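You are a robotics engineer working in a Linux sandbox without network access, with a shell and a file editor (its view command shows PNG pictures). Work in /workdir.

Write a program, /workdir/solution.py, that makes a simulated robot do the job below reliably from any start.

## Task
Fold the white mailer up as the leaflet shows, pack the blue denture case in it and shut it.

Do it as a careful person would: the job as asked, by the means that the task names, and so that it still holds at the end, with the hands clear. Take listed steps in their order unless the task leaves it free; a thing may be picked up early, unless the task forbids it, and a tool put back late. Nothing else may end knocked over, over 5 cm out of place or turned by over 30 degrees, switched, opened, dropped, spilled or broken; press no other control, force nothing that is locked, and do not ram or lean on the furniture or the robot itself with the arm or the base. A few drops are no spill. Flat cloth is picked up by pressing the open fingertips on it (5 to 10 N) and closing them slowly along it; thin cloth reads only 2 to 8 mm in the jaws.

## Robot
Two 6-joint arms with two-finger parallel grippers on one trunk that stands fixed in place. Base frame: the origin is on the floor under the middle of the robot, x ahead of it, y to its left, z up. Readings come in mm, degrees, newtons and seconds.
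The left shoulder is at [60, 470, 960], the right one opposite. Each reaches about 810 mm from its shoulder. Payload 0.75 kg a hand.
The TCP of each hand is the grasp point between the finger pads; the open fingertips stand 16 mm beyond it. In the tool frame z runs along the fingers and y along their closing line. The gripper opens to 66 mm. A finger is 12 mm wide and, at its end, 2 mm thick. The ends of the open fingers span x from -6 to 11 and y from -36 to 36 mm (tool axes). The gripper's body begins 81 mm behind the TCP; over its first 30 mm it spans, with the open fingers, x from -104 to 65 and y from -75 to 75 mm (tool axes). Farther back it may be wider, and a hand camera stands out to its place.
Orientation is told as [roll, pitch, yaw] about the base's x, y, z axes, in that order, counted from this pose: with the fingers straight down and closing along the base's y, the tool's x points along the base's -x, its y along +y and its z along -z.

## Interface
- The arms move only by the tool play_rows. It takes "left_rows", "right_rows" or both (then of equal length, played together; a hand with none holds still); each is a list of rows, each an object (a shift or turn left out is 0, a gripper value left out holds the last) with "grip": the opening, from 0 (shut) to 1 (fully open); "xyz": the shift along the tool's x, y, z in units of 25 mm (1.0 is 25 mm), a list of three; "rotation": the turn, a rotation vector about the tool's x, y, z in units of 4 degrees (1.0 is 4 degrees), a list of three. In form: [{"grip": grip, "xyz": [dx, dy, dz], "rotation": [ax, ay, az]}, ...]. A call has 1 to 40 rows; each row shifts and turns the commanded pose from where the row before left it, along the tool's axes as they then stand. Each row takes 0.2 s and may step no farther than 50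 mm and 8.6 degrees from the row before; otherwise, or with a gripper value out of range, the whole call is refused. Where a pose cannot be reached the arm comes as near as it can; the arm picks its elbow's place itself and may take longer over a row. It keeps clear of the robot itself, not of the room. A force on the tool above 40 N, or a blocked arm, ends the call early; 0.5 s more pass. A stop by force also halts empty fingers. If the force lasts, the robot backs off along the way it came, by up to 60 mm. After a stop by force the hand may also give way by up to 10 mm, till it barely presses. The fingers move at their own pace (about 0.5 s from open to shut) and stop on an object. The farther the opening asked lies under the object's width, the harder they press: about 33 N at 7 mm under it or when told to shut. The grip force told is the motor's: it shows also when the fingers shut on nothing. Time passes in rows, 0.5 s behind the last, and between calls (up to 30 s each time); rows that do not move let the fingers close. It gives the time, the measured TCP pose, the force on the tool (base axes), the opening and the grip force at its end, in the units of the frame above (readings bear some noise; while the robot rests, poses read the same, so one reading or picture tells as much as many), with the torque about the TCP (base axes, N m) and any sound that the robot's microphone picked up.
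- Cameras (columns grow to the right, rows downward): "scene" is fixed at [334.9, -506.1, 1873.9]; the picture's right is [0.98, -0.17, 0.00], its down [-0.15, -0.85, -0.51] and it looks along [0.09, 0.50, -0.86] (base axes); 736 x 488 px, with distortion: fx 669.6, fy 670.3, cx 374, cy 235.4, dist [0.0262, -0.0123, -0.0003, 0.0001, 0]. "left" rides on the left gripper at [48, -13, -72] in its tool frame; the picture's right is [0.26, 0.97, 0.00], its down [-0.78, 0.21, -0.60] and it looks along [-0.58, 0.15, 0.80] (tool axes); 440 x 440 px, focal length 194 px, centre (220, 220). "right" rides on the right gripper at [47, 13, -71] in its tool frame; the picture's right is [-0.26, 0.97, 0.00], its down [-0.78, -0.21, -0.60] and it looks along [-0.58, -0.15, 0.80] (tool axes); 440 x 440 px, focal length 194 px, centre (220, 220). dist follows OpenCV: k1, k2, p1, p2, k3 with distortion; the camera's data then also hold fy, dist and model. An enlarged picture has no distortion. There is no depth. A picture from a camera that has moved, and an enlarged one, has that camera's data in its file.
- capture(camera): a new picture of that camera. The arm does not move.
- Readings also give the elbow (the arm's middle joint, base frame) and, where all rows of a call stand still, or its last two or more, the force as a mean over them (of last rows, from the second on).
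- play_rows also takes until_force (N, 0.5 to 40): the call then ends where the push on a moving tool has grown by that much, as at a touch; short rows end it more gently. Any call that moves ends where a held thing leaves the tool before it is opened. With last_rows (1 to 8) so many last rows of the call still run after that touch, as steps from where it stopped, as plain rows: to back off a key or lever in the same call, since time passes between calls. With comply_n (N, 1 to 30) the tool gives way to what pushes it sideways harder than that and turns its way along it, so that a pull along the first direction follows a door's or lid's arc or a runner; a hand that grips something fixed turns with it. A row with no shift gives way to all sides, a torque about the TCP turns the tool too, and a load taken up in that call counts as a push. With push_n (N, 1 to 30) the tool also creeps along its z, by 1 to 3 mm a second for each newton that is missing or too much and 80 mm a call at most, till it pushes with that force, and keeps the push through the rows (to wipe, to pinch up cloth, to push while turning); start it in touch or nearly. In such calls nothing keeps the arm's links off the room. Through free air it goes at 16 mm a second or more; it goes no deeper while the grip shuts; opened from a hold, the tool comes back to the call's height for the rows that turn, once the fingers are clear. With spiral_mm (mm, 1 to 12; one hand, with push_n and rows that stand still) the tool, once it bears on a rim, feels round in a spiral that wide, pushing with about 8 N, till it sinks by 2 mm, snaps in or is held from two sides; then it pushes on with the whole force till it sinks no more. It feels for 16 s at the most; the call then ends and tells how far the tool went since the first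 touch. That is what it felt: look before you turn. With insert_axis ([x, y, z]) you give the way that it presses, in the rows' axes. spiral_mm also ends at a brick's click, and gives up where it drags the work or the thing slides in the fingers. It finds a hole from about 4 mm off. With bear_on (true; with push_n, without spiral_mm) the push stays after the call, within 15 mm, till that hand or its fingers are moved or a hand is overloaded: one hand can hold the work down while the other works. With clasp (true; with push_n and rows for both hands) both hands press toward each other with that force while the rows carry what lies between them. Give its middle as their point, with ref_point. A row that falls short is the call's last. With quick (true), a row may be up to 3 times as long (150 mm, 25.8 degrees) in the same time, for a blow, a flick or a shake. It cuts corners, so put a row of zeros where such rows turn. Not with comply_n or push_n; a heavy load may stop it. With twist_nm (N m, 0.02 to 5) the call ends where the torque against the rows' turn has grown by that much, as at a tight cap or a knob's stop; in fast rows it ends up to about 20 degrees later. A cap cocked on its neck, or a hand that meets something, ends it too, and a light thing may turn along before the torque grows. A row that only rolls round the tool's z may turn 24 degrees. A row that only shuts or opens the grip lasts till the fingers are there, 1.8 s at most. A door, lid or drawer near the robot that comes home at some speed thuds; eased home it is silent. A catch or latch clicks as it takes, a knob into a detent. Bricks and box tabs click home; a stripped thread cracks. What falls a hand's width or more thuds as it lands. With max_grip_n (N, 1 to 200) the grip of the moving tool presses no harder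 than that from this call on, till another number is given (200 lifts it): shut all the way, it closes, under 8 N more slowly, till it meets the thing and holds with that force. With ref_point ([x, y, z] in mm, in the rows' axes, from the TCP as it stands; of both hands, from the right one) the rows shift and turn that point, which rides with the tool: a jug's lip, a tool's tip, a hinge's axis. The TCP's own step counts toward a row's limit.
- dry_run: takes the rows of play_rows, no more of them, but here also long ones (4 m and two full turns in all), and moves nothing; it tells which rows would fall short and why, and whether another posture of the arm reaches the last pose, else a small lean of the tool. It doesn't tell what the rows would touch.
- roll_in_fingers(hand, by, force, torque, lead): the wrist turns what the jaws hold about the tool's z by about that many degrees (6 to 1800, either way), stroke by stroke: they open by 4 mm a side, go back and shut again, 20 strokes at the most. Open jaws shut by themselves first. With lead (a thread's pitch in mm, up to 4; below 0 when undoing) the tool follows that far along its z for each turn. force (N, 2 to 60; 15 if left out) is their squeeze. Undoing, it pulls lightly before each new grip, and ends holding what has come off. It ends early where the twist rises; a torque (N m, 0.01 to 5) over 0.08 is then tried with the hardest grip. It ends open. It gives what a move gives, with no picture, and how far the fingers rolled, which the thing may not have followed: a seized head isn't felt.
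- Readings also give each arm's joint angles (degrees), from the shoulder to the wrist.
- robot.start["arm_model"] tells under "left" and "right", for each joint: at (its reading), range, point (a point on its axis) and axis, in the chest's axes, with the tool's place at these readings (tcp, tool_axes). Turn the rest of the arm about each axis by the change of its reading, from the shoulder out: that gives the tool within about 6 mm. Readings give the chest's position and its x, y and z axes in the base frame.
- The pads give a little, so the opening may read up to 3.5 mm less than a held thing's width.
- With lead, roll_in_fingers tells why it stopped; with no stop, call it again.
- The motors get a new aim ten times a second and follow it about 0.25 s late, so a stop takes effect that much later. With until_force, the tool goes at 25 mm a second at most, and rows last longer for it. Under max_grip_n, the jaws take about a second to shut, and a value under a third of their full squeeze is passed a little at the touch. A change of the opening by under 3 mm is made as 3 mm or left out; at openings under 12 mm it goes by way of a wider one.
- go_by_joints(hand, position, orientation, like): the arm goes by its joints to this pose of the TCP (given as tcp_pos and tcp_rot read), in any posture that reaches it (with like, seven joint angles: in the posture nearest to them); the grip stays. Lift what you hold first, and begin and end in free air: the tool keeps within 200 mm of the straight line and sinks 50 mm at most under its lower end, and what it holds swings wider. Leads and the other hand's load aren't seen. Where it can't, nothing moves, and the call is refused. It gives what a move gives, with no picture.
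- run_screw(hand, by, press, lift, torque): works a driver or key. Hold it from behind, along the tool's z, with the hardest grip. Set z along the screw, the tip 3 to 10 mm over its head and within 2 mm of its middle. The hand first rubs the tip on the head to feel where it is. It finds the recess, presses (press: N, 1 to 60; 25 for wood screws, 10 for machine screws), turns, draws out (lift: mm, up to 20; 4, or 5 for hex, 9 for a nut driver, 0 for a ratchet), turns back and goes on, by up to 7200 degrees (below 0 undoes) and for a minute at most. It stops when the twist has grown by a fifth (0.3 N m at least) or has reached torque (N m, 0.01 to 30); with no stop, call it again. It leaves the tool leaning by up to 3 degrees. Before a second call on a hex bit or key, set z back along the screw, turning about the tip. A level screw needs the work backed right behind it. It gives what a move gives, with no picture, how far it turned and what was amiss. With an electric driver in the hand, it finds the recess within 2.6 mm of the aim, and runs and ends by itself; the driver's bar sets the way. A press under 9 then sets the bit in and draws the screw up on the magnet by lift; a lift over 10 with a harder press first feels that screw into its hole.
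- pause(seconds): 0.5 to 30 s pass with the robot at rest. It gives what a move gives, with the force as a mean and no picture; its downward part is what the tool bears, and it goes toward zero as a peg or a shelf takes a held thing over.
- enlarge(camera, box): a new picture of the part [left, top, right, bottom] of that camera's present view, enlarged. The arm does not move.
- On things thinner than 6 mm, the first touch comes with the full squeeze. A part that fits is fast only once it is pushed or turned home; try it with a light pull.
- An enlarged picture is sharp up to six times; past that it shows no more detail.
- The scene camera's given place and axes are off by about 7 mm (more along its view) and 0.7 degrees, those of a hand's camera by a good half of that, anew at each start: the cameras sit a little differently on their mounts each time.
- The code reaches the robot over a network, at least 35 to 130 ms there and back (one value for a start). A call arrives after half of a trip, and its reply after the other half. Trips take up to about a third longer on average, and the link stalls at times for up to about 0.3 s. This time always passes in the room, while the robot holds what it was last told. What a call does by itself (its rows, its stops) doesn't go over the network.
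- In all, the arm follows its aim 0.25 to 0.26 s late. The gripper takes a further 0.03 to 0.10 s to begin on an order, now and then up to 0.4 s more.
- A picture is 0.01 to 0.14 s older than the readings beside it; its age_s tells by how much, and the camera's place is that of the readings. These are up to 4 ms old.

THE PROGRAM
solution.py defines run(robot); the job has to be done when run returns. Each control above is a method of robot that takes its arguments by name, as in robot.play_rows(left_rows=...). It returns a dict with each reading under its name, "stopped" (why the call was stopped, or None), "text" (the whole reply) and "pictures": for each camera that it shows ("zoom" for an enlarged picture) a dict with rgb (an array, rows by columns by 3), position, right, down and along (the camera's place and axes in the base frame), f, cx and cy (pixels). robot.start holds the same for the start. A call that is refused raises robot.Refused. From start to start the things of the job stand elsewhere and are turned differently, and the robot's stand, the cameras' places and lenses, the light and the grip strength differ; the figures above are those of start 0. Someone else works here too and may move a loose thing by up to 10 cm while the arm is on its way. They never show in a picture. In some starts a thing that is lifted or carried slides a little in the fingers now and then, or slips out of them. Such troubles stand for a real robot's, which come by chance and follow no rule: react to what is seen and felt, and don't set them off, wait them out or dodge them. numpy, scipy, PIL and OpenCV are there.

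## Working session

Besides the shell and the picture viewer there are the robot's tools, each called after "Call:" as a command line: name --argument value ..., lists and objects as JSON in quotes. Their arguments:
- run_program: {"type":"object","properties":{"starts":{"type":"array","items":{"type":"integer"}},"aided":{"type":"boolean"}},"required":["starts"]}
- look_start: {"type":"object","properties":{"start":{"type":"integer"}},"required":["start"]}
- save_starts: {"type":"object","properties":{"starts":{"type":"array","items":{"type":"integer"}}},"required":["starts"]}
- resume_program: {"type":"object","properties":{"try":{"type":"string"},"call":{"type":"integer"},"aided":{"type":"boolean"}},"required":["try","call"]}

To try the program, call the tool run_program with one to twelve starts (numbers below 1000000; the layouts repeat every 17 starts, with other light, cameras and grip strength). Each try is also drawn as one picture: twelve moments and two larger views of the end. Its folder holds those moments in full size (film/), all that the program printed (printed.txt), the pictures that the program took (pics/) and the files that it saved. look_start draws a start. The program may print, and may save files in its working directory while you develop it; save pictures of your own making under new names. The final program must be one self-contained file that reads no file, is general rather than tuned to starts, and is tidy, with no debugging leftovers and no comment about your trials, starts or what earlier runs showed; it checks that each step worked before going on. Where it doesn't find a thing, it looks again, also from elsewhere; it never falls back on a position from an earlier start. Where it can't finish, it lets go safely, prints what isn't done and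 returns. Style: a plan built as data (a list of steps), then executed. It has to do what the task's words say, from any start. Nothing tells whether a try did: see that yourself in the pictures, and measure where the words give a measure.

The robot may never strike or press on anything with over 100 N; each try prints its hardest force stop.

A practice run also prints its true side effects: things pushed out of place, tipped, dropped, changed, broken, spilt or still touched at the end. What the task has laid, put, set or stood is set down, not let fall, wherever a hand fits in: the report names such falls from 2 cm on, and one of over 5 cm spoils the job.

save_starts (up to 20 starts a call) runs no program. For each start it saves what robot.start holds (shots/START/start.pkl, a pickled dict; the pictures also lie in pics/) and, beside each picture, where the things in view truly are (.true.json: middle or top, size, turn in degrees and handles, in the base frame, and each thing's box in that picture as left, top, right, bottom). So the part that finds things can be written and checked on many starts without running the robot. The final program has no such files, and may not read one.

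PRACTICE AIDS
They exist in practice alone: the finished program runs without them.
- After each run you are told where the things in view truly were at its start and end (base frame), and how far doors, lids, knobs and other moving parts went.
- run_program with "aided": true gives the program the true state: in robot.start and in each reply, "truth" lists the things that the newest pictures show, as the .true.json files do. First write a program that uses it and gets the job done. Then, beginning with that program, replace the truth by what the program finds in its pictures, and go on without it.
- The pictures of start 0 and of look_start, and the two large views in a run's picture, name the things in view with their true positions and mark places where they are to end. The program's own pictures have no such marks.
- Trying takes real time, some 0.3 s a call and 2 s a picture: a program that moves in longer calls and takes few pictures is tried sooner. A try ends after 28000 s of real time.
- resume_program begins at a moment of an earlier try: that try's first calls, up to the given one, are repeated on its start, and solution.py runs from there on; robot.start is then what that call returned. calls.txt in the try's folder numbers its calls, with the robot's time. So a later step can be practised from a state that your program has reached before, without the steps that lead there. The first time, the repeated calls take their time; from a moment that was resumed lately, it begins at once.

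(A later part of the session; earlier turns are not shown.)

Call:
run_program --starts '[0,8,12,14,15,16]' --aided true

```text
start 0: the program ran to its end; ended at 126 s after 58 calls; force stops 0; side effects: none; picture: runs/049_start0/film.png
truly, at the start (base frame, mm): white mailer middle [382.0, 44.0, 741.0], turned -44.0 degrees; blue denture case middle [635.0, -128.0, 754.0], turned -31.0 degrees; white mailer inside top [384.0, 47.0, 743.0], turned -44.0 degrees; white mailer left outer wall middle [306.0, 117.0, 741.0], turned to -0.0 degrees (shut 90.0, open 0.0); white mailer left front ear middle [259.0, 57.0, 741.0], turned to -0.0 degrees (shut 90.0, open 0.0); white mailer left wall top middle [285.0, 138.0, 741.0], turned to -0.0 degrees (shut 90.0, open 0.0); white mailer left inner wall middle [264.0, 158.0, 741.0], turned to -0.0 degrees (shut 90.0, open 0.0); white mailer left back ear middle [365.0, 166.0, 741.0], turned to 0.0 degrees (shut 90.0, open 0.0); white mailer front wall middle [327.0, -12.0, 741.0], turned to 0.0 degrees (shut 90.0, open 0.0); white mailer back wall middle [436.0, 100.0, 741.0], turned to -0.0 degrees (shut 90.0, open 0.0); white mailer left lid wing middle [428.0, 215.0, 741.0], turned to 0.0 degrees (shut 90.0, open 0.0); white mailer right front ear middle [398.0, -79.0, 741.0], turned to -0.0 degrees (shut 90.0, open 0.0); white mailer right outer wall middle [457.0, -30.0, 741.0], turned to -0.0 degrees (shut 90.0, open 0.0); white mailer lid middle [489.0, 154.0, 741.0], turned to -0.0 degrees (shut 90.0, open 0.0); white mailer right back ear middle [505.0, 31.0, 741.0], turned to 0.0 degrees (shut 90.0, open 0.0); white mailer right wall top middle [478.0, -50.0, 741.0], turned to -0.0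 degrees (shut 90.0, open 0.0)
truly, at the end (base frame, mm): white mailer middle [382.0, 44.0, 741.0], turned -44.0 degrees; blue denture case middle [635.0, -128.0, 754.0], turned -31.0 degrees; white mailer inside top [384.0, 47.0, 743.0], turned -44.0 degrees; white mailer left lid wing middle [428.0, 215.0, 741.0], turned to 0.0 degrees (shut 90.0, open 0.0); white mailer left back ear middle [365.0, 166.0, 741.0], turned to 0.0 degrees (shut 90.0, open 0.0); white mailer left inner wall middle [264.0, 158.0, 741.0], turned to -0.0 degrees (shut 90.0, open 0.0); white mailer left wall top middle [285.0, 138.0, 741.0], turned to -0.0 degrees (shut 90.0, open 0.0); white mailer left outer wall middle [306.0, 117.0, 741.0], turned to -0.0 degrees (shut 90.0, open 0.0); white mailer lid middle [489.0, 154.0, 741.0], turned to -0.0 degrees (shut 90.0, open 0.0); white mailer tuck flap middle [540.0, 206.0, 741.0], turned to -0.0 degrees (shut 90.0, open 0.0); leaflet middle [673.0, 336.0, 873.0], turned -55.0 degrees; white mailer back wall middle [436.0, 100.0, 741.0], turned to -0.0 degrees (shut 90.0, open 0.0); white mailer left front ear middle [259.0, 57.0, 741.0], turned to -0.0 degrees (shut 90.0, open 0.0)
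truly, parts that move: white mailer left outer wall turns from 90 (shut) to 0 (open) degrees: -0 at the start, -0 to -0 on the way, -0 at the end; white mailer left front ear turns from 90 (shut) to 0 (open) degrees: -0 at the start, -0 to -0 on the way, -0 at the end; white mailer left wall top turns from 90 (shut) to 0 (open) degrees: -0 at the start, -0 to -0 on the way, -0 at the end; white mailer left inner wall turns from 90 (shut) to 0 (open) degrees: -0 at the start, -0 to -0 on the way, -0 at the end; white mailer left back ear turns from 90 (shut) to 0 (open) degrees: 0 at the start, 0 to 0 on the way, 0 at the end; white mailer front wall turns from 90 (shut) to 0 (open) degrees: 0 at the start, 0 to 0 on the way, 0 at the end; white mailer back wall turns from 90 (shut) to 0 (open) degrees: -0 at the start, -0 to -0 on the way, -0 at the end; white mailer left lid wing turns from 90 (shut) to 0 (open) degrees: 0 at the start, 0 to 0 on the way, 0 at the end
  71.   4.  66. -37.] True
l [-62.  14. 118.  43.  29.   3.] True
l [-43.  16. 129. -95.  24.  31.] True
l [-55.  23. 119. 107.  25.  89.] True
l [-52.  46.  56.   5.  72. 122.] True
l [-51.  22. 107.  34.  25. 126.] True
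l [-74.  41.  83.  61.  47. 152.] True
l [-36.  30.  96. -30.  36. 159.] True
moved [-0.   0.  -0.1  0. ] 528 620
r [  56.   54.   42.  -14.   76. -154.] True
r [  64.   30.  100.  -46.   25. -143.] True
r [  46.   32.  107.  112.   28. -131.] True
r [ 40.  39.  79.  36.  47. -59.] True
r [  61.   30.  105. -108.   25.  -54.] True
r [54. 44. 60. -1. 71.  4.] True
r [ 67.  24.  99. -33.  40.  19.] True
r [ 42.  30. 107.  91.  30.  26.] True
r [ 66.  52.  45.  -2.  71. 123.] True
r [ 64.  36.  82.  -3.  23. 137.] True
r [ 73.  37.  89. -78.  23. 141.] True
r [ 39.  34.  90.  56.  39. 143.] True
moved [-0.   0.  -0.1  0. ] 528 620
                                                                                                                                                                                                                                                                                                                                                                                                                                                                                                                                                                                                                                                                                                                                                                                                                                                                                                                                                                                                                                                                                                                                                                                                                                                                                                                                                                                                                                                                                                                                                            
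miss 0.36 24 [380.1  46.5 737.8] -44.0 [382.0, 44.0, 741.0] y-44.0 t0  [-0.3 -0.   0.4  1.9  0.3  1.6] [-0.3  0.3 -0.1  1.5  0.1 -0.9] cpu 9

start 8: the program ran to its end; ended at 126 s after 58 calls; force stops 0; side effects: none; picture: runs/049_start8/film.png
truly, at the start (base frame, mm): white mailer middle [426.0, 296.0, 741.0], turned -164.0 degrees; blue denture case middle [492.0, -30.0, 754.0], turned 38.0 degrees; white mailer inside top [427.0, 292.0, 743.0], turned -164.0 degrees; white mailer right front ear middle [311.0, 342.0, 741.0], turned to -0.0 degrees (shut 90.0, open 0.0); white mailer right outer wall middle [325.0, 267.0, 741.0], turned to -0.0 degrees (shut 90.0, open 0.0); white mailer right wall top middle [296.0, 258.0, 741.0], turned to -0.0 degrees (shut 90.0, open 0.0); white mailer right inner wall middle [268.0, 250.0, 741.0], turned to -0.0 degrees (shut 90.0, open 0.0); white mailer front wall middle [404.0, 370.0, 741.0], turned to 0.0 degrees (shut 90.0, open 0.0); white mailer right back ear middle [353.0, 195.0, 741.0], turned to 0.0 degrees (shut 90.0, open 0.0); white mailer back wall middle [447.0, 221.0, 741.0], turned to -0.0 degrees (shut 90.0, open 0.0); white mailer right lid wing middle [386.0, 123.0, 741.0], turned to 0.0 degrees (shut 90.0, open 0.0); white mailer left front ear middle [498.0, 396.0, 741.0], turned to -0.0 degrees (shut 90.0, open 0.0); white mailer left outer wall middle [526.0, 325.0, 741.0], turned to -0.0 degrees (shut 90.0, open 0.0); white mailer tuck flap middle [489.0, 78.0, 741.0], turned to -0.0 degrees (shut 90.0, open 0.0); white mailer lid middle [468.0, 147.0, 741.0], turned to -0.0 degrees (shut 90.0, open 0.0); white mailer left back ear middle [540.0, 249.0, 741.0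], turned to 0.0 degrees (shut 90.0, open 0.0)
truly, at the end (base frame, mm): white mailer middle [426.0, 296.0, 741.0], turned -164.0 degrees; blue denture case middle [492.0, -30.0, 754.0], turned 38.0 degrees; white mailer inside top [427.0, 292.0, 743.0], turned -164.0 degrees; white mailer right front ear middle [311.0, 342.0, 741.0], turned to -0.0 degrees (shut 90.0, open 0.0); white mailer right outer wall middle [325.0, 267.0, 741.0], turned to -0.0 degrees (shut 90.0, open 0.0); white mailer front wall middle [404.0, 370.0, 741.0], turned to 0.0 degrees (shut 90.0, open 0.0); white mailer right wall top middle [296.0, 258.0, 741.0], turned to -0.0 degrees (shut 90.0, open 0.0); white mailer right inner wall middle [268.0, 250.0, 741.0], turned to -0.0 degrees (shut 90.0, open 0.0); white mailer right back ear middle [353.0, 195.0, 741.0], turned to 0.0 degrees (shut 90.0, open 0.0); white mailer back wall middle [447.0, 221.0, 741.0], turned to -0.0 degrees (shut 90.0, open 0.0); white mailer left front ear middle [498.0, 396.0, 741.0], turned to -0.0 degrees (shut 90.0, open 0.0); white mailer left outer wall middle [526.0, 325.0, 741.0], turned to -0.0 degrees (shut 90.0, open 0.0); white mailer right lid wing middle [386.0, 123.0, 741.0], turned to 0.0 degrees (shut 90.0, open 0.0); white mailer left wall top middle [555.0, 333.0, 741.0], turned to -0.0 degrees (shut 90.0, open 0.0); white mailer left back ear middle [540.0, 249.0, 741.0], turned to 0.0 degrees (shut 90.0, open 0.0); white mailer lid middle [468.0, 147.0, 741.0], turned to -0.0 degrees (shut 90.0, open 0.0)
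truly, parts that move: white mailer right front ear turns from 90 (shut) to 0 (open) degrees: -0 at the start, -0 to -0 on the way, -0 at the end; white mailer right outer wall turns from 90 (shut) to 0 (open) degrees: -0 at the start, -0 to -0 on the way, -0 at the end; white mailer right wall top turns from 90 (shut) to 0 (open) degrees: -0 at the start, -0 to -0 on the way, -0 at the end; white mailer right inner wall turns from 90 (shut) to 0 (open) degrees: -0 at the start, -0 to -0 on the way, -0 at the end; white mailer front wall turns from 90 (shut) to 0 (open) degrees: 0 at the start, 0 to 0 on the way, 0 at the end; white mailer right back ear turns from 90 (shut) to 0 (open) degrees: 0 at the start, 0 to 0 on the way, 0 at the end; white mailer back wall turns from 90 (shut) to 0 (open) degrees: -0 at the start, -0 to -0 on the way, -0 at the end; white mailer right lid wing turns from 90 (shut) to 0 (open) degrees: 0 at the start, 0 to 0 on the way, 0 at the end
6.] True
l [-15.  18. 133. -96.  41. -36.] True
l [-46.  22. 103.  27.  45.   7.] True
l [-46.  16. 131. 107.  35.  27.] True
l [-29.  10. 128. -32.  27.  47.] True
l [-35.  19. 117.  45.  22. 104.] True
l [-14.  19. 133. -91.  46. 113.] True
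l [-44.  34.  85.  18.  53. 150.] True
l [-54.  14. 130.  79.  25. 159.] True
moved [-0.   0.1 -0.  -0. ] 534 620
r [  69.   53.   55.  -38.   35. -154.] True
r [  49.   53.   62.   59.   35. -141.] True
r [  55.   46.   67.   28.   36. -112.] True
r [ 64.  50.  68. -70.  24. -96.] True
r [ 53.  51.  71.  77.  25. -91.] True
r [ 56.  54.  48.   8.  45. -44.] True
r [58. 43. 72.  4. 26.  2.] True
r [51. 48. 78. 78. 42.  6.] True
r [47. 54. 57. 51. 49. 30.] True
r [ 68.  51.  64. -47.  32.  42.] True
r [63. 55. 46.  1. 57. 57.] True
r [ 54.  47.  69.  53.  26. 100.] True
moved [ 0.   0.1  0.  -0. ] 535 620
                                                                                                                                                                                                                                                                                                                                                                                                                                                                                                                                                                                                                                                                                                                                                                                                                                                                                                                                                                                                                                                                                                                                                                                                                                                                                                                                                                                                                                                                                                                                                            
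miss 0.71 24 [426.6 295.2 740.1] -163.8 [426.0, 296.0, 741.0] y-164.0 t0  [ 0.7  0.1 -0.5 -2.3  0.3 -1. ] [-1.2 -0.4  0.7  2.9 -0.3  1.6] cpu 9

start 12: the program ran to its end; ended at 126 s after 58 calls; force stops 0; side effects: none; picture: runs/049_start12/film.png
truly, at the start (base frame, mm): white mailer middle [328.0, 250.0, 741.0], turned -57.0 degrees; blue denture case middle [528.0, 101.0, 754.0], turned 94.0 degrees; white mailer inside top [331.0, 252.0, 743.0], turned -57.0 degrees; white mailer left back ear middle [339.0, 373.0, 741.0], turned to 0.0 degrees (shut 90.0, open 0.0); white mailer left lid wing middle [411.0, 407.0, 741.0], turned to 0.0 degrees (shut 90.0, open 0.0); white mailer left inner wall middle [238.0, 387.0, 741.0], turned to -0.0 degrees (shut 90.0, open 0.0); white mailer left wall top middle [254.0, 363.0, 741.0], turned to -0.0 degrees (shut 90.0, open 0.0); white mailer left outer wall middle [270.0, 338.0, 741.0], turned to -0.0 degrees (shut 90.0, open 0.0); white mailer lid middle [457.0, 335.0, 741.0], turned to -0.0 degrees (shut 90.0, open 0.0); white mailer back wall middle [393.0, 293.0, 741.0], turned to -0.0 degrees (shut 90.0, open 0.0); white mailer left front ear middle [211.0, 290.0, 741.0], turned to -0.0 degrees (shut 90.0, open 0.0); white mailer tuck flap middle [518.0, 374.0, 741.0], turned to -0.0 degrees (shut 90.0, open 0.0); leaflet middle [640.0, 445.0, 873.0], turned -46.0 degrees; white mailer front wall middle [263.0, 208.0, 741.0], turned to 0.0 degrees (shut 90.0, open 0.0); white mailer right lid wing middle [505.0, 263.0, 741.0], turned to 0.0 degrees (shut 90.0, open 0.0); white mailer right back ear middle [445.0, 211.0, 741.0], turned to 0.0 degrees (shut 90.0, open 0.0)
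truly, at the end (base frame, mm): white mailer middle [328.0, 250.0, 741.0], turned -57.0 degrees; blue denture case middle [528.0, 101.0, 754.0], turned 94.0 degrees; white mailer inside top [331.0, 252.0, 743.0], turned -57.0 degrees; white mailer left back ear middle [339.0, 373.0, 741.0], turned to 0.0 degrees (shut 90.0, open 0.0); white mailer left lid wing middle [411.0, 407.0, 741.0], turned to 0.0 degrees (shut 90.0, open 0.0); white mailer left wall top middle [254.0, 363.0, 741.0], turned to -0.0 degrees (shut 90.0, open 0.0); white mailer left outer wall middle [270.0, 338.0, 741.0], turned to -0.0 degrees (shut 90.0, open 0.0); white mailer left inner wall middle [238.0, 387.0, 741.0], turned to -0.0 degrees (shut 90.0, open 0.0); white mailer back wall middle [393.0, 293.0, 741.0], turned to -0.0 degrees (shut 90.0, open 0.0); white mailer lid middle [457.0, 335.0, 741.0], turned to -0.0 degrees (shut 90.0, open 0.0); white mailer tuck flap middle [518.0, 374.0, 741.0], turned to -0.0 degrees (shut 90.0, open 0.0); leaflet middle [640.0, 445.0, 873.0], turned -46.0 degrees; white mailer left front ear middle [211.0, 290.0, 741.0], turned to -0.0 degrees (shut 90.0, open 0.0); white mailer right lid wing middle [505.0, 263.0, 741.0], turned to 0.0 degrees (shut 90.0, open 0.0); white mailer right back ear middle [445.0, 211.0, 741.0], turned to 0.0 degrees (shut 90.0, open 0.0); white mailer front wall middle [263.0, 208.0, 741.0], turned to 0.0 degrees (shut 90.0, open 0.0)
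truly, parts that move: white mailer left back ear turns from 90 (shut) to 0 (open) degrees: 0 at the start, 0 to 0 on the way, 0 at the end; white mailer left lid wing turns from 90 (shut) to 0 (open) degrees: 0 at the start, 0 to 0 on the way, 0 at the end; white mailer left inner wall turns from 90 (shut) to 0 (open) degrees: -0 at the start, -0 to -0 on the way, -0 at the end; white mailer left wall top turns from 90 (shut) to 0 (open) degrees: -0 at the start, -0 to -0 on the way, -0 at the end; white mailer left outer wall turns from 90 (shut) to 0 (open) degrees: -0 at the start, -0 to -0 on the way, -0 at the end; white mailer lid turns from 90 (shut) to 0 (open) degrees: -0 at the start, -0 to -0 on the way, -0 at the end; white mailer back wall turns from 90 (shut) to 0 (open) degrees: -0 at the start, -0 to -0 on the way, -0 at the end; white mailer left front ear turns from 90 (shut) to 0 (open) degrees: -0 at the start, -0 to -0 on the way, -0 at the end
  66. -87.] True
l [-26.   7. 137. -85.  25. -84.] True
l [-58.  -1. 139.  53.  27. -11.] True
l [-38.   2. 132. -10.  20.  78.] True
l [ -30.    7.  149. -119.   41.   96.] True
l [-70.  21. 105.  39.  44. 118.] True
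l [-63.   3. 146. 108.  32. 133.] True
l [-44.  30.  86.  -6.  59. 144.] True
l [-49.  10. 125.  55.  27. 150.] True
moved [ 0.  -0.  -0.1  0. ] 571 620
r [  63.   33.   88.   15.   20. -157.] True
r [  47.   45.   73.   57.   39. -109.] True
r [ 74.  46.  63. -37.  52. -97.] True
r [ 68.  41.  84. -86.  23. -79.] True
r [ 61.  42.  83.  88.  23. -61.] True
r [61. 35. 87.  5. 20.  1.] True
r [55. 52. 45. 17. 66.  6.] True
r [52. 43. 78. 55. 45. 36.] True
r [ 79.  50.  61. -53.  58.  41.] True
r [ 69.  37.  88. -69.  22.  75.] True
r [65. 52. 52. 21. 42. 98.] True
r [ 50.  47.  76.  73.  32. 144.] True
moved [ 0.  -0.  -0.1  0. ] 572 620
                                                                                                                                                                                                                                                                                                                                                                                                                                                                                                                                                                                                                                                                                                                                                                                                                                                                                                                                                                                                                                                                                                                                                                                                                                                                                                                                                                                                                                                                                                                                                            
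miss 0.49 24 [319.6 254.  738.3] -56.0 [328.0, 250.0, 741.0] y-57.0 t0  [0.7 0.2 0.  0.1 3.  0.9] [ 1.4  0.1  0.1 -1.3 -1.4  2.9] cpu 9

start 14: the program ran to its end; ended at 122 s after 58 calls; force stops 0; side effects: none; picture: runs/049_start14/film.png
truly, at the start (base frame, mm): white mailer middle [363.0, 140.0, 741.0], turned -51.0 degrees; blue denture case middle [557.0, -19.0, 754.0], turned 30.0 degrees; white mailer inside top [366.0, 143.0, 743.0], turned -51.0 degrees; white mailer left back ear middle [362.0, 264.0, 741.0], turned to 0.0 degrees (shut 90.0, open 0.0); white mailer left lid wing middle [430.0, 304.0, 741.0], turned to 0.0 degrees (shut 90.0, open 0.0); white mailer back wall middle [424.0, 189.0, 741.0], turned to -0.0 degrees (shut 90.0, open 0.0); white mailer lid middle [483.0, 237.0, 741.0], turned to -0.0 degrees (shut 90.0, open 0.0); white mailer left outer wall middle [297.0, 222.0, 741.0], turned to -0.0 degrees (shut 90.0, open 0.0); white mailer left wall top middle [278.0, 246.0, 741.0], turned to -0.0 degrees (shut 90.0, open 0.0); white mailer right front ear middle [363.0, 16.0, 741.0], turned to -0.0 degrees (shut 90.0, open 0.0); white mailer tuck flap middle [540.0, 282.0, 741.0], turned to -0.0 degrees (shut 90.0, open 0.0); white mailer left inner wall middle [260.0, 268.0, 741.0], turned to -0.0 degrees (shut 90.0, open 0.0); white mailer right lid wing middle [538.0, 170.0, 741.0], turned to 0.0 degrees (shut 90.0, open 0.0); white mailer right back ear middle [483.0, 112.0, 741.0], turned to 0.0 degrees (shut 90.0, open 0.0); white mailer right wall top middle [447.0, 35.0, 741.0], turned to -0.0 degrees (shut 90.0, open 0.0); white mailer right inner wall middle [465.0, 12.0, 741.0], turned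 to -0.0 degrees (shut 90.0, open 0.0)
truly, at the end (base frame, mm): white mailer middle [363.0, 140.0, 741.0], turned -51.0 degrees; blue denture case middle [557.0, -19.0, 754.0], turned 30.0 degrees; white mailer inside top [366.0, 143.0, 743.0], turned -51.0 degrees; white mailer left lid wing middle [430.0, 304.0, 741.0], turned to 0.0 degrees (shut 90.0, open 0.0); white mailer left back ear middle [362.0, 264.0, 741.0], turned to 0.0 degrees (shut 90.0, open 0.0); leaflet middle [634.0, 446.0, 873.0], turned -39.0 degrees; white mailer left inner wall middle [260.0, 268.0, 741.0], turned to -0.0 degrees (shut 90.0, open 0.0); white mailer left wall top middle [278.0, 246.0, 741.0], turned to -0.0 degrees (shut 90.0, open 0.0); white mailer left outer wall middle [297.0, 222.0, 741.0], turned to -0.0 degrees (shut 90.0, open 0.0); white mailer lid middle [483.0, 237.0, 741.0], turned to -0.0 degrees (shut 90.0, open 0.0); white mailer tuck flap middle [540.0, 282.0, 741.0], turned to -0.0 degrees (shut 90.0, open 0.0); white mailer back wall middle [424.0, 189.0, 741.0], turned to -0.0 degrees (shut 90.0, open 0.0); white mailer left front ear middle [242.0, 168.0, 741.0], turned to -0.0 degrees (shut 90.0, open 0.0)
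truly, parts that move: white mailer left back ear turns from 90 (shut) to 0 (open) degrees: 0 at the start, 0 to 0 on the way, 0 at the end; white mailer left lid wing turns from 90 (shut) to 0 (open) degrees: 0 at the start, 0 to 0 on the way, 0 at the end; white mailer back wall turns from 90 (shut) to 0 (open) degrees: -0 at the start, -0 to -0 on the way, -0 at the end; white mailer lid turns from 90 (shut) to 0 (open) degrees: -0 at the start, -0 to -0 on the way, -0 at the end; white mailer left outer wall turns from 90 (shut) to 0 (open) degrees: -0 at the start, -0 to -0 on the way, -0 at the end; white mailer left wall top turns from 90 (shut) to 0 (open) degrees: -0 at the start, -0 to -0 on the way, -0 at the end; white mailer right front ear turns from 90 (shut) to 0 (open) degrees: -0 at the start, -0 to -0 on the way, -0 at the end; white mailer tuck flap turns from 90 (shut) to 0 (open) degrees: -0 at the start, -0 to -0 on the way, -0 at the end
 [-30.  14. 126. -89.  25. -70.] True
l [-54.  14. 117.   2.  30. -61.] True
l [-68.   9. 129.  63.  39. -47.] True
l [-38.   8. 139. -99.  25.  37.] True
l [-62.  18. 122.  71.  36.  75.] True
l [-50.  11. 124.  -8.  23.  97.] True
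l [-50.  35.  75.   6.  64. 121.] True
l [-29.  18. 117. -58.  39. 155.] True
moved [-0.9 -0.4  0.8  0. ] 443 593
r [  65.   53.   44.   -9.   66. -160.] True
r [  69.   35.   88.  -55.   26. -134.] True
r [  42.   39.   85.   62.   36. -116.] True
r [ 46.  52.  48.  26.  68. -92.] True
r [ 62.  30.  94.  11.  23. -15.] True
r [ 72.  25. 107. -84.  27.  -9.] True
r [65. 54. 41.  1. 77. -5.] True
r [46. 40. 83. 72. 53. 14.] True
r [ 80.  50.  61. -58.  52.  51.] True
r [ 78.  32. 100. -81.  44. 119.] True
r [ 67.  42.  72.  -8.  31. 126.] True
r [ 44.  38.  81.  51.  42. 150.] True
moved [-0.9 -0.4  0.8  0. ] 443 593
                                                                                                                                                                                                                                                                                                                                                                                                                                                                                                                                                                                                                                                                                                                                                                                                                                                                                                                                                                                                                                                                                                                                                                                                                                                                                                                                                                                                                                                                                                                                                            
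miss 0.41 23 [359.6 139.9 739.7] -51.7 [363.0, 140.0, 741.0] y-51.0 t0  [-0.4 -0.1  0.5  0.4 -0.4 -1.9] [-0.9 -0.2  0.3  2.   1.7 -1.1] cpu 9

start 15: the program ran to its end; ended at 127 s after 57 calls; force stops 0; side effects: none; picture: runs/049_start15/film.png
truly, at the start (base frame, mm): white mailer middle [378.0, -49.0, 741.0], turned -112.0 degrees; blue denture case middle [407.0, -329.0, 754.0], turned 130.0 degrees; white mailer inside top [382.0, -50.0, 743.0], turned -112.0 degrees; white mailer left front ear middle [342.0, 70.0, 741.0], turned to -0.0 degrees (shut 90.0, open 0.0); white mailer left outer wall middle [417.0, 49.0, 741.0], turned to -0.0 degrees (shut 90.0, open 0.0); white mailer front wall middle [306.0, -20.0, 741.0], turned to 0.0 degrees (shut 90.0, open 0.0); white mailer left wall top middle [428.0, 77.0, 741.0], turned to -0.0 degrees (shut 90.0, open 0.0); white mailer left inner wall middle [438.0, 104.0, 741.0], turned to -0.0 degrees (shut 90.0, open 0.0); white mailer left back ear middle [485.0, 13.0, 741.0], turned to 0.0 degrees (shut 90.0, open 0.0); white mailer back wall middle [451.0, -78.0, 741.0], turned to -0.0 degrees (shut 90.0, open 0.0); white mailer right front ear middle [271.0, -111.0, 741.0], turned to -0.0 degrees (shut 90.0, open 0.0); white mailer right outer wall middle [339.0, -146.0, 741.0], turned to -0.0 degrees (shut 90.0, open 0.0); white mailer right inner wall middle [318.0, -201.0, 741.0], turned to -0.0 degrees (shut 90.0, open 0.0); white mailer right wall top middle [328.0, -174.0, 741.0], turned to -0.0 degrees (shut 90.0, open 0.0); white mailer right back ear middle [413.0, -167.0, 741.0], turned to 0.0 degrees (shut 90.0, open 0.0); white mailer left lid wing middle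 [554.0, -26.0, 741.0], turned to 0.0 degrees (shut 90.0, open 0.0)
truly, at the end (base frame, mm): white mailer middle [378.0, -49.0, 741.0], turned -112.0 degrees; blue denture case middle [407.0, -329.0, 754.0], turned 130.0 degrees; white mailer inside top [382.0, -50.0, 743.0], turned -112.0 degrees; flask bottom middle [304.0, -635.0, 754.0], turned -90.0 degrees; flask middle middle [394.0, -635.0, 750.0], turned -90.0 degrees; flask middle middle [394.0, -510.0, 750.0], turned -90.0 degrees; flask lid middle [484.0, -635.0, 745.0], turned -90.0 degrees; mixing tile middle [314.0, -785.0, 743.0], turned -90.0 degrees; flask lid middle [484.0, -510.0, 745.0], turned -90.0 degrees; clamp base middle [449.0, -785.0, 825.0], turned -90.0 degrees; white mailer left inner wall middle [438.0, 104.0, 741.0], turned to -0.0 degrees (shut 90.0, open 0.0); white mailer left front ear middle [342.0, 70.0, 741.0], turned to -0.0 degrees (shut 90.0, open 0.0); white mailer left wall top middle [428.0, 77.0, 741.0], turned to -0.0 degrees (shut 90.0, open 0.0)
truly, parts that move: white mailer left front ear turns from 90 (shut) to 0 (open) degrees: -0 at the start, -0 to -0 on the way, -0 at the end; white mailer left outer wall turns from 90 (shut) to 0 (open) degrees: -0 at the start, -0 to -0 on the way, -0 at the end; white mailer front wall turns from 90 (shut) to 0 (open) degrees: 0 at the start, 0 to 0 on the way, 0 at the end; white mailer left wall top turns from 90 (shut) to 0 (open) degrees: -0 at the start, -0 to -0 on the way, -0 at the end; white mailer left inner wall turns from 90 (shut) to 0 (open) degrees: -0 at the start, -0 to -0 on the way, -0 at the end; white mailer left back ear turns from 90 (shut) to 0 (open) degrees: 0 at the start, 0 to 0 on the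 way, 0 at the end; white mailer back wall turns from 90 (shut) to 0 (open) degrees: -0 at the start, -0 to -0 on the way, -0 at the end; white mailer right front ear turns from 90 (shut) to 0 (open) degrees: -0 at the start, -0 to -0 on the way, -0 at the end
4. -94.  26. -40.] True
l [-55.  18. 106.   3.  33.  13.] True
l [-51.  53.  40.  -5.  80.  33.] True
l [-68.  25. 111. 114.  21.  89.] True
l [-76.  44.  69.  49.  55. 119.] True
l [-34.  26. 103. -69.  37. 132.] True
l [-47.  43.  64. -13.  66. 150.] True
l [-54.  21. 108.  20.  21. 151.] True
moved [ 0.1  0.   0.3 -0. ] 589 619
r [  53.   54.   41.   -1.   77. -159.] True
r [  43.   23.  116.  101.   21. -116.] True
r [  68.   37.   87.  -52.   46. -114.] True
r [  60.   24.  114. -113.   27.  -47.] True
r [ 54.  16. 114.  14.  23. -19.] True
r [46. 38. 70.  1. 67. -7.] True
r [ 39.  24. 116.  95.  31.  20.] True
r [ 76.  35.  86. -56.  51.  45.] True
r [ 70.  51.  45. -11.  75.  84.] True
r [ 36.  28. 100.  59.  38. 138.] True
r [ 61.  29.  89.  -9.  32. 152.] True
r [ 70.  26. 113. -93.  41. 155.] True
moved [ 0.1  0.   0.3 -0. ] 591 619
                                                                                                                                                                                                                                                                                                                                                                                                                                                                                                                                                                                                                                                                                                                                                                                                                                                                                                                                                                                                                                                                                                                                                                                                                                                                                                                                    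                                                                                                                                                                                                                        
miss 0.57 22 [376.3 -49.5 739. ] -112.1 [378.0, -49.0, 741.0] y-112.0 t0  [-1.5  0.6 -0.7  3.1 -0.4  2.6] [-0.3 -0.3  0.2  0.5  0.6 -0.8] cpu 9

start 16: the program ran to its end; ended at 121 s after 57 calls; force stops 0; side effects: none; picture: runs/049_start16/film.png
truly, at the start (base frame, mm): white mailer middle [307.0, 134.0, 741.0], turned -51.0 degrees; blue denture case middle [498.0, 41.0, 754.0], turned -58.0 degrees; white mailer inside top [310.0, 136.0, 743.0], turned -51.0 degrees; white mailer right front ear middle [308.0, 10.0, 741.0], turned to -0.0 degrees (shut 90.0, open 0.0); white mailer right inner wall middle [409.0, 6.0, 741.0], turned to -0.0 degrees (shut 90.0, open 0.0); white mailer right wall top middle [391.0, 28.0, 741.0], turned to -0.0 degrees (shut 90.0, open 0.0); white mailer right outer wall middle [372.0, 52.0, 741.0], turned to -0.0 degrees (shut 90.0, open 0.0); white mailer left lid wing middle [374.0, 298.0, 741.0], turned to 0.0 degrees (shut 90.0, open 0.0); white mailer front wall middle [246.0, 85.0, 741.0], turned to 0.0 degrees (shut 90.0, open 0.0); white mailer right back ear middle [427.0, 106.0, 741.0], turned to 0.0 degrees (shut 90.0, open 0.0); white mailer left back ear middle [306.0, 258.0, 741.0], turned to 0.0 degrees (shut 90.0, open 0.0); white mailer lid middle [427.0, 230.0, 741.0], turned to -0.0 degrees (shut 90.0, open 0.0); white mailer tuck flap middle [484.0, 276.0, 741.0], turned to -0.0 degrees (shut 90.0, open 0.0); leaflet middle [622.0, 383.0, 873.0], turned -49.0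 degrees; white mailer back wall middle [368.0, 183.0, 741.0], turned to -0.0 degrees (shut 90.0, open 0.0); white mailer left wall top middle [222.0, 239.0, 741.0], turned to -0.0 degrees (shut 90.0, open 0.0)
truly, at the end (base frame, mm): white mailer middle [307.0, 134.0, 741.0], turned -51.0 degrees; blue denture case middle [498.0, 41.0, 754.0], turned -58.0 degrees; white mailer inside top [310.0, 136.0, 743.0], turned -51.0 degrees; white mailer left lid wing middle [374.0, 298.0, 741.0], turned to 0.0 degrees (shut 90.0, open 0.0); white mailer left back ear middle [306.0, 258.0, 741.0], turned to 0.0 degrees (shut 90.0, open 0.0); white mailer left inner wall middle [204.0, 262.0, 741.0], turned to -0.0 degrees (shut 90.0, open 0.0); white mailer left wall top middle [222.0, 239.0, 741.0], turned to -0.0 degrees (shut 90.0, open 0.0); white mailer lid middle [427.0, 230.0, 741.0], turned to -0.0 degrees (shut 90.0, open 0.0); white mailer left outer wall middle [241.0, 216.0, 741.0], turned to -0.0 degrees (shut 90.0, open 0.0); white mailer back wall middle [368.0, 183.0, 741.0], turned to -0.0 degrees (shut 90.0, open 0.0); white mailer tuck flap middle [484.0, 276.0, 741.0], turned to -0.0 degrees (shut 90.0, open 0.0); leaflet middle [622.0, 383.0, 873.0], turned -49.0 degrees; white mailer left front ear middle [186.0, 162.0, 741.0], turned to -0.0 degrees (shut 90.0, open 0.0); white mailer right lid wing middle [482.0, 163.0, 741.0], turned to 0.0 degrees (shut 90.0, open 0.0); white mailer right back ear middle [427.0, 106.0, 741.0], turned to 0.0 degrees (shut 90.0, open 0.0); white mailer front wall middle [246.0, 85.0, 741.0], turned to 0.0 degrees (shut 90.0, open 0.0)
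truly, parts that move: white mailer right front ear turns from 90 (shut) to 0 (open) degrees: -0 at the start, -0 to -0 on the way, -0 at the end; white mailer right inner wall turns from 90 (shut) to 0 (open) degrees: -0 at the start, -0 to -0 on the way, -0 at the end; white mailer right wall top turns from 90 (shut) to 0 (open) degrees: -0 at the start, -0 to -0 on the way, -0 at the end; white mailer right outer wall turns from 90 (shut) to 0 (open) degrees: -0 at the start, -0 to -0 on the way, -0 at the end; white mailer left lid wing turns from 90 (shut) to 0 (open) degrees: 0 at the start, 0 to 0 on the way, 0 at the end; white mailer front wall turns from 90 (shut) to 0 (open) degrees: 0 at the start, 0 to 0 on the way, 0 at the end; white mailer right back ear turns from 90 (shut) to 0 (open) degrees: 0 at the start, 0 to 0 on the way, 0 at the end; white mailer left back ear turns from 90 (shut) to 0 (open) degrees: 0 at the start, 0 to 0 on the way, 0 at the end
.  12. 128. -34.  20. -28.] True
l [-44.  33.  84.  -8.  58. -15.] True
l [ -41.   10.  142. -109.   27.   49.] True
l [-57.  17. 133. 120.  30.  72.] True
l [-48.  18. 118.  47.  21. 102.] True
l [-44.  27.  92.  -3.  55. 105.] True
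l [-26.  18. 124. -84.  36. 153.] True
l [-70.  23. 106.  48.  31. 158.] True
moved [-0.1 -0.  -0.3  0. ] 464 571
r [  60.   47.   61.    4.   38. -146.] True
r [  72.   35.   92.  -63.   24. -125.] True
r [  44.   39.   90.   68.   34. -124.] True
r [ 63.  54.  41.  -3.  72. -49.] True
r [ 63.  27. 100.  12.  26. -16.] True
r [42. 40. 89. 73. 55.  2.] True
r [ 72.  48.  54. -11.  67.  49.] True
r [ 54.  31. 101.  87.  22.  62.] True
r [ 69.  34.  91. -47.  23.  78.] True
r [47. 52. 60. 52. 53. 79.] True
r [ 59.  30.  94.  32.  27. 156.] True
r [ 61.  51.  50.  17.  60. 158.] True
moved [-0.1 -0.  -0.4  0. ] 461 571
                                                                                                                                                                                                                                                                                                                                                                                                                                                                                                                                                                                                                                                                                                                                                                                                                                                                                                                                                                                                                                                                                                                                                                                                                                                                                                                                                                                                                                                                                                                                                            
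miss 0.6 24 [302.8 133.4 739.8] -51.3 [307.0, 134.0, 741.0] y-51.0 t0  [ 0.3 -0.   0.2 -1.3  0.7  1.8] [ 0.3 -0.1  0.2 -0.2  0.3 -0.3] cpu 9
```

```bash
cd /workdir && ls && wc -l src/*.py dev/*.py && cat mk.sh && ls runs | tail -20
```

```text
dev
dump.py
geo.py
mk.sh
pics
rect.py
runs
shots
solution.py
src
start0
   226 src/a_geom.py
    93 src/b_model.py
   216 src/c_arm.py
   234 src/d_eye.py
   156 src/e_cal.py
   114 src/f_job.py
    15 dev/all.py
    26 dev/cal1.py
    27 dev/cal2.py
    27 dev/cal3.py
    19 dev/cal4.py
    54 dev/chk.py
     6 dev/d1.py
     9 dev/d2.py
     4 dev/d3.py
     6 dev/d4.py
   139 dev/dry.py
    27 dev/e1.py
    32 dev/e10.py
     8 dev/e11.py
     9 dev/e12.py
     7 dev/e13.py
    16 dev/e14.py
    10 dev/e15.py
     9 dev/e16.py
    10 dev/e17.py
     8 dev/e18.py
    17 dev/e19.py
    25 dev/e2.py
    15 dev/e3.py
    27 dev/e4.py
    37 dev/e5.py
    22 dev/e6.py
    22 dev/e7.py
    28 dev/e8.py
    27 dev/e9.py
    16 dev/edge0.py
    13 dev/k1.py
     7 dev/lg.py
   108 dev/lib0.py
    79 dev/log.py
     9 dev/lw.py
    33 dev/maps.py
    15 dev/mont.py
   219 dev/seq.py
    19 dev/sil.py
   909 dev/sol_047.py
     9 dev/t1.py
    10 dev/t2.py
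    18 dev/t3.py
     5 dev/t4.py
    12 dev/t5.py
    10 dev/t6.py
    59 dev/v1.py
  3277 total
#!/bin/bash
cat src/[a-y]*.py dev/log.py dev/seq.py dev/$1.py > solution.py
python3 -m py_compile solution.py && rm -rf __pycache__
035_start10
036_start10
037_start10
038_start10
039_start10
040_start10
041_start10
042_start10
043_start10
044_start10
045_start10
046_start10
047_start10
048_start10
049_start0
049_start12
049_start14
049_start15
049_start16
049_start8
```

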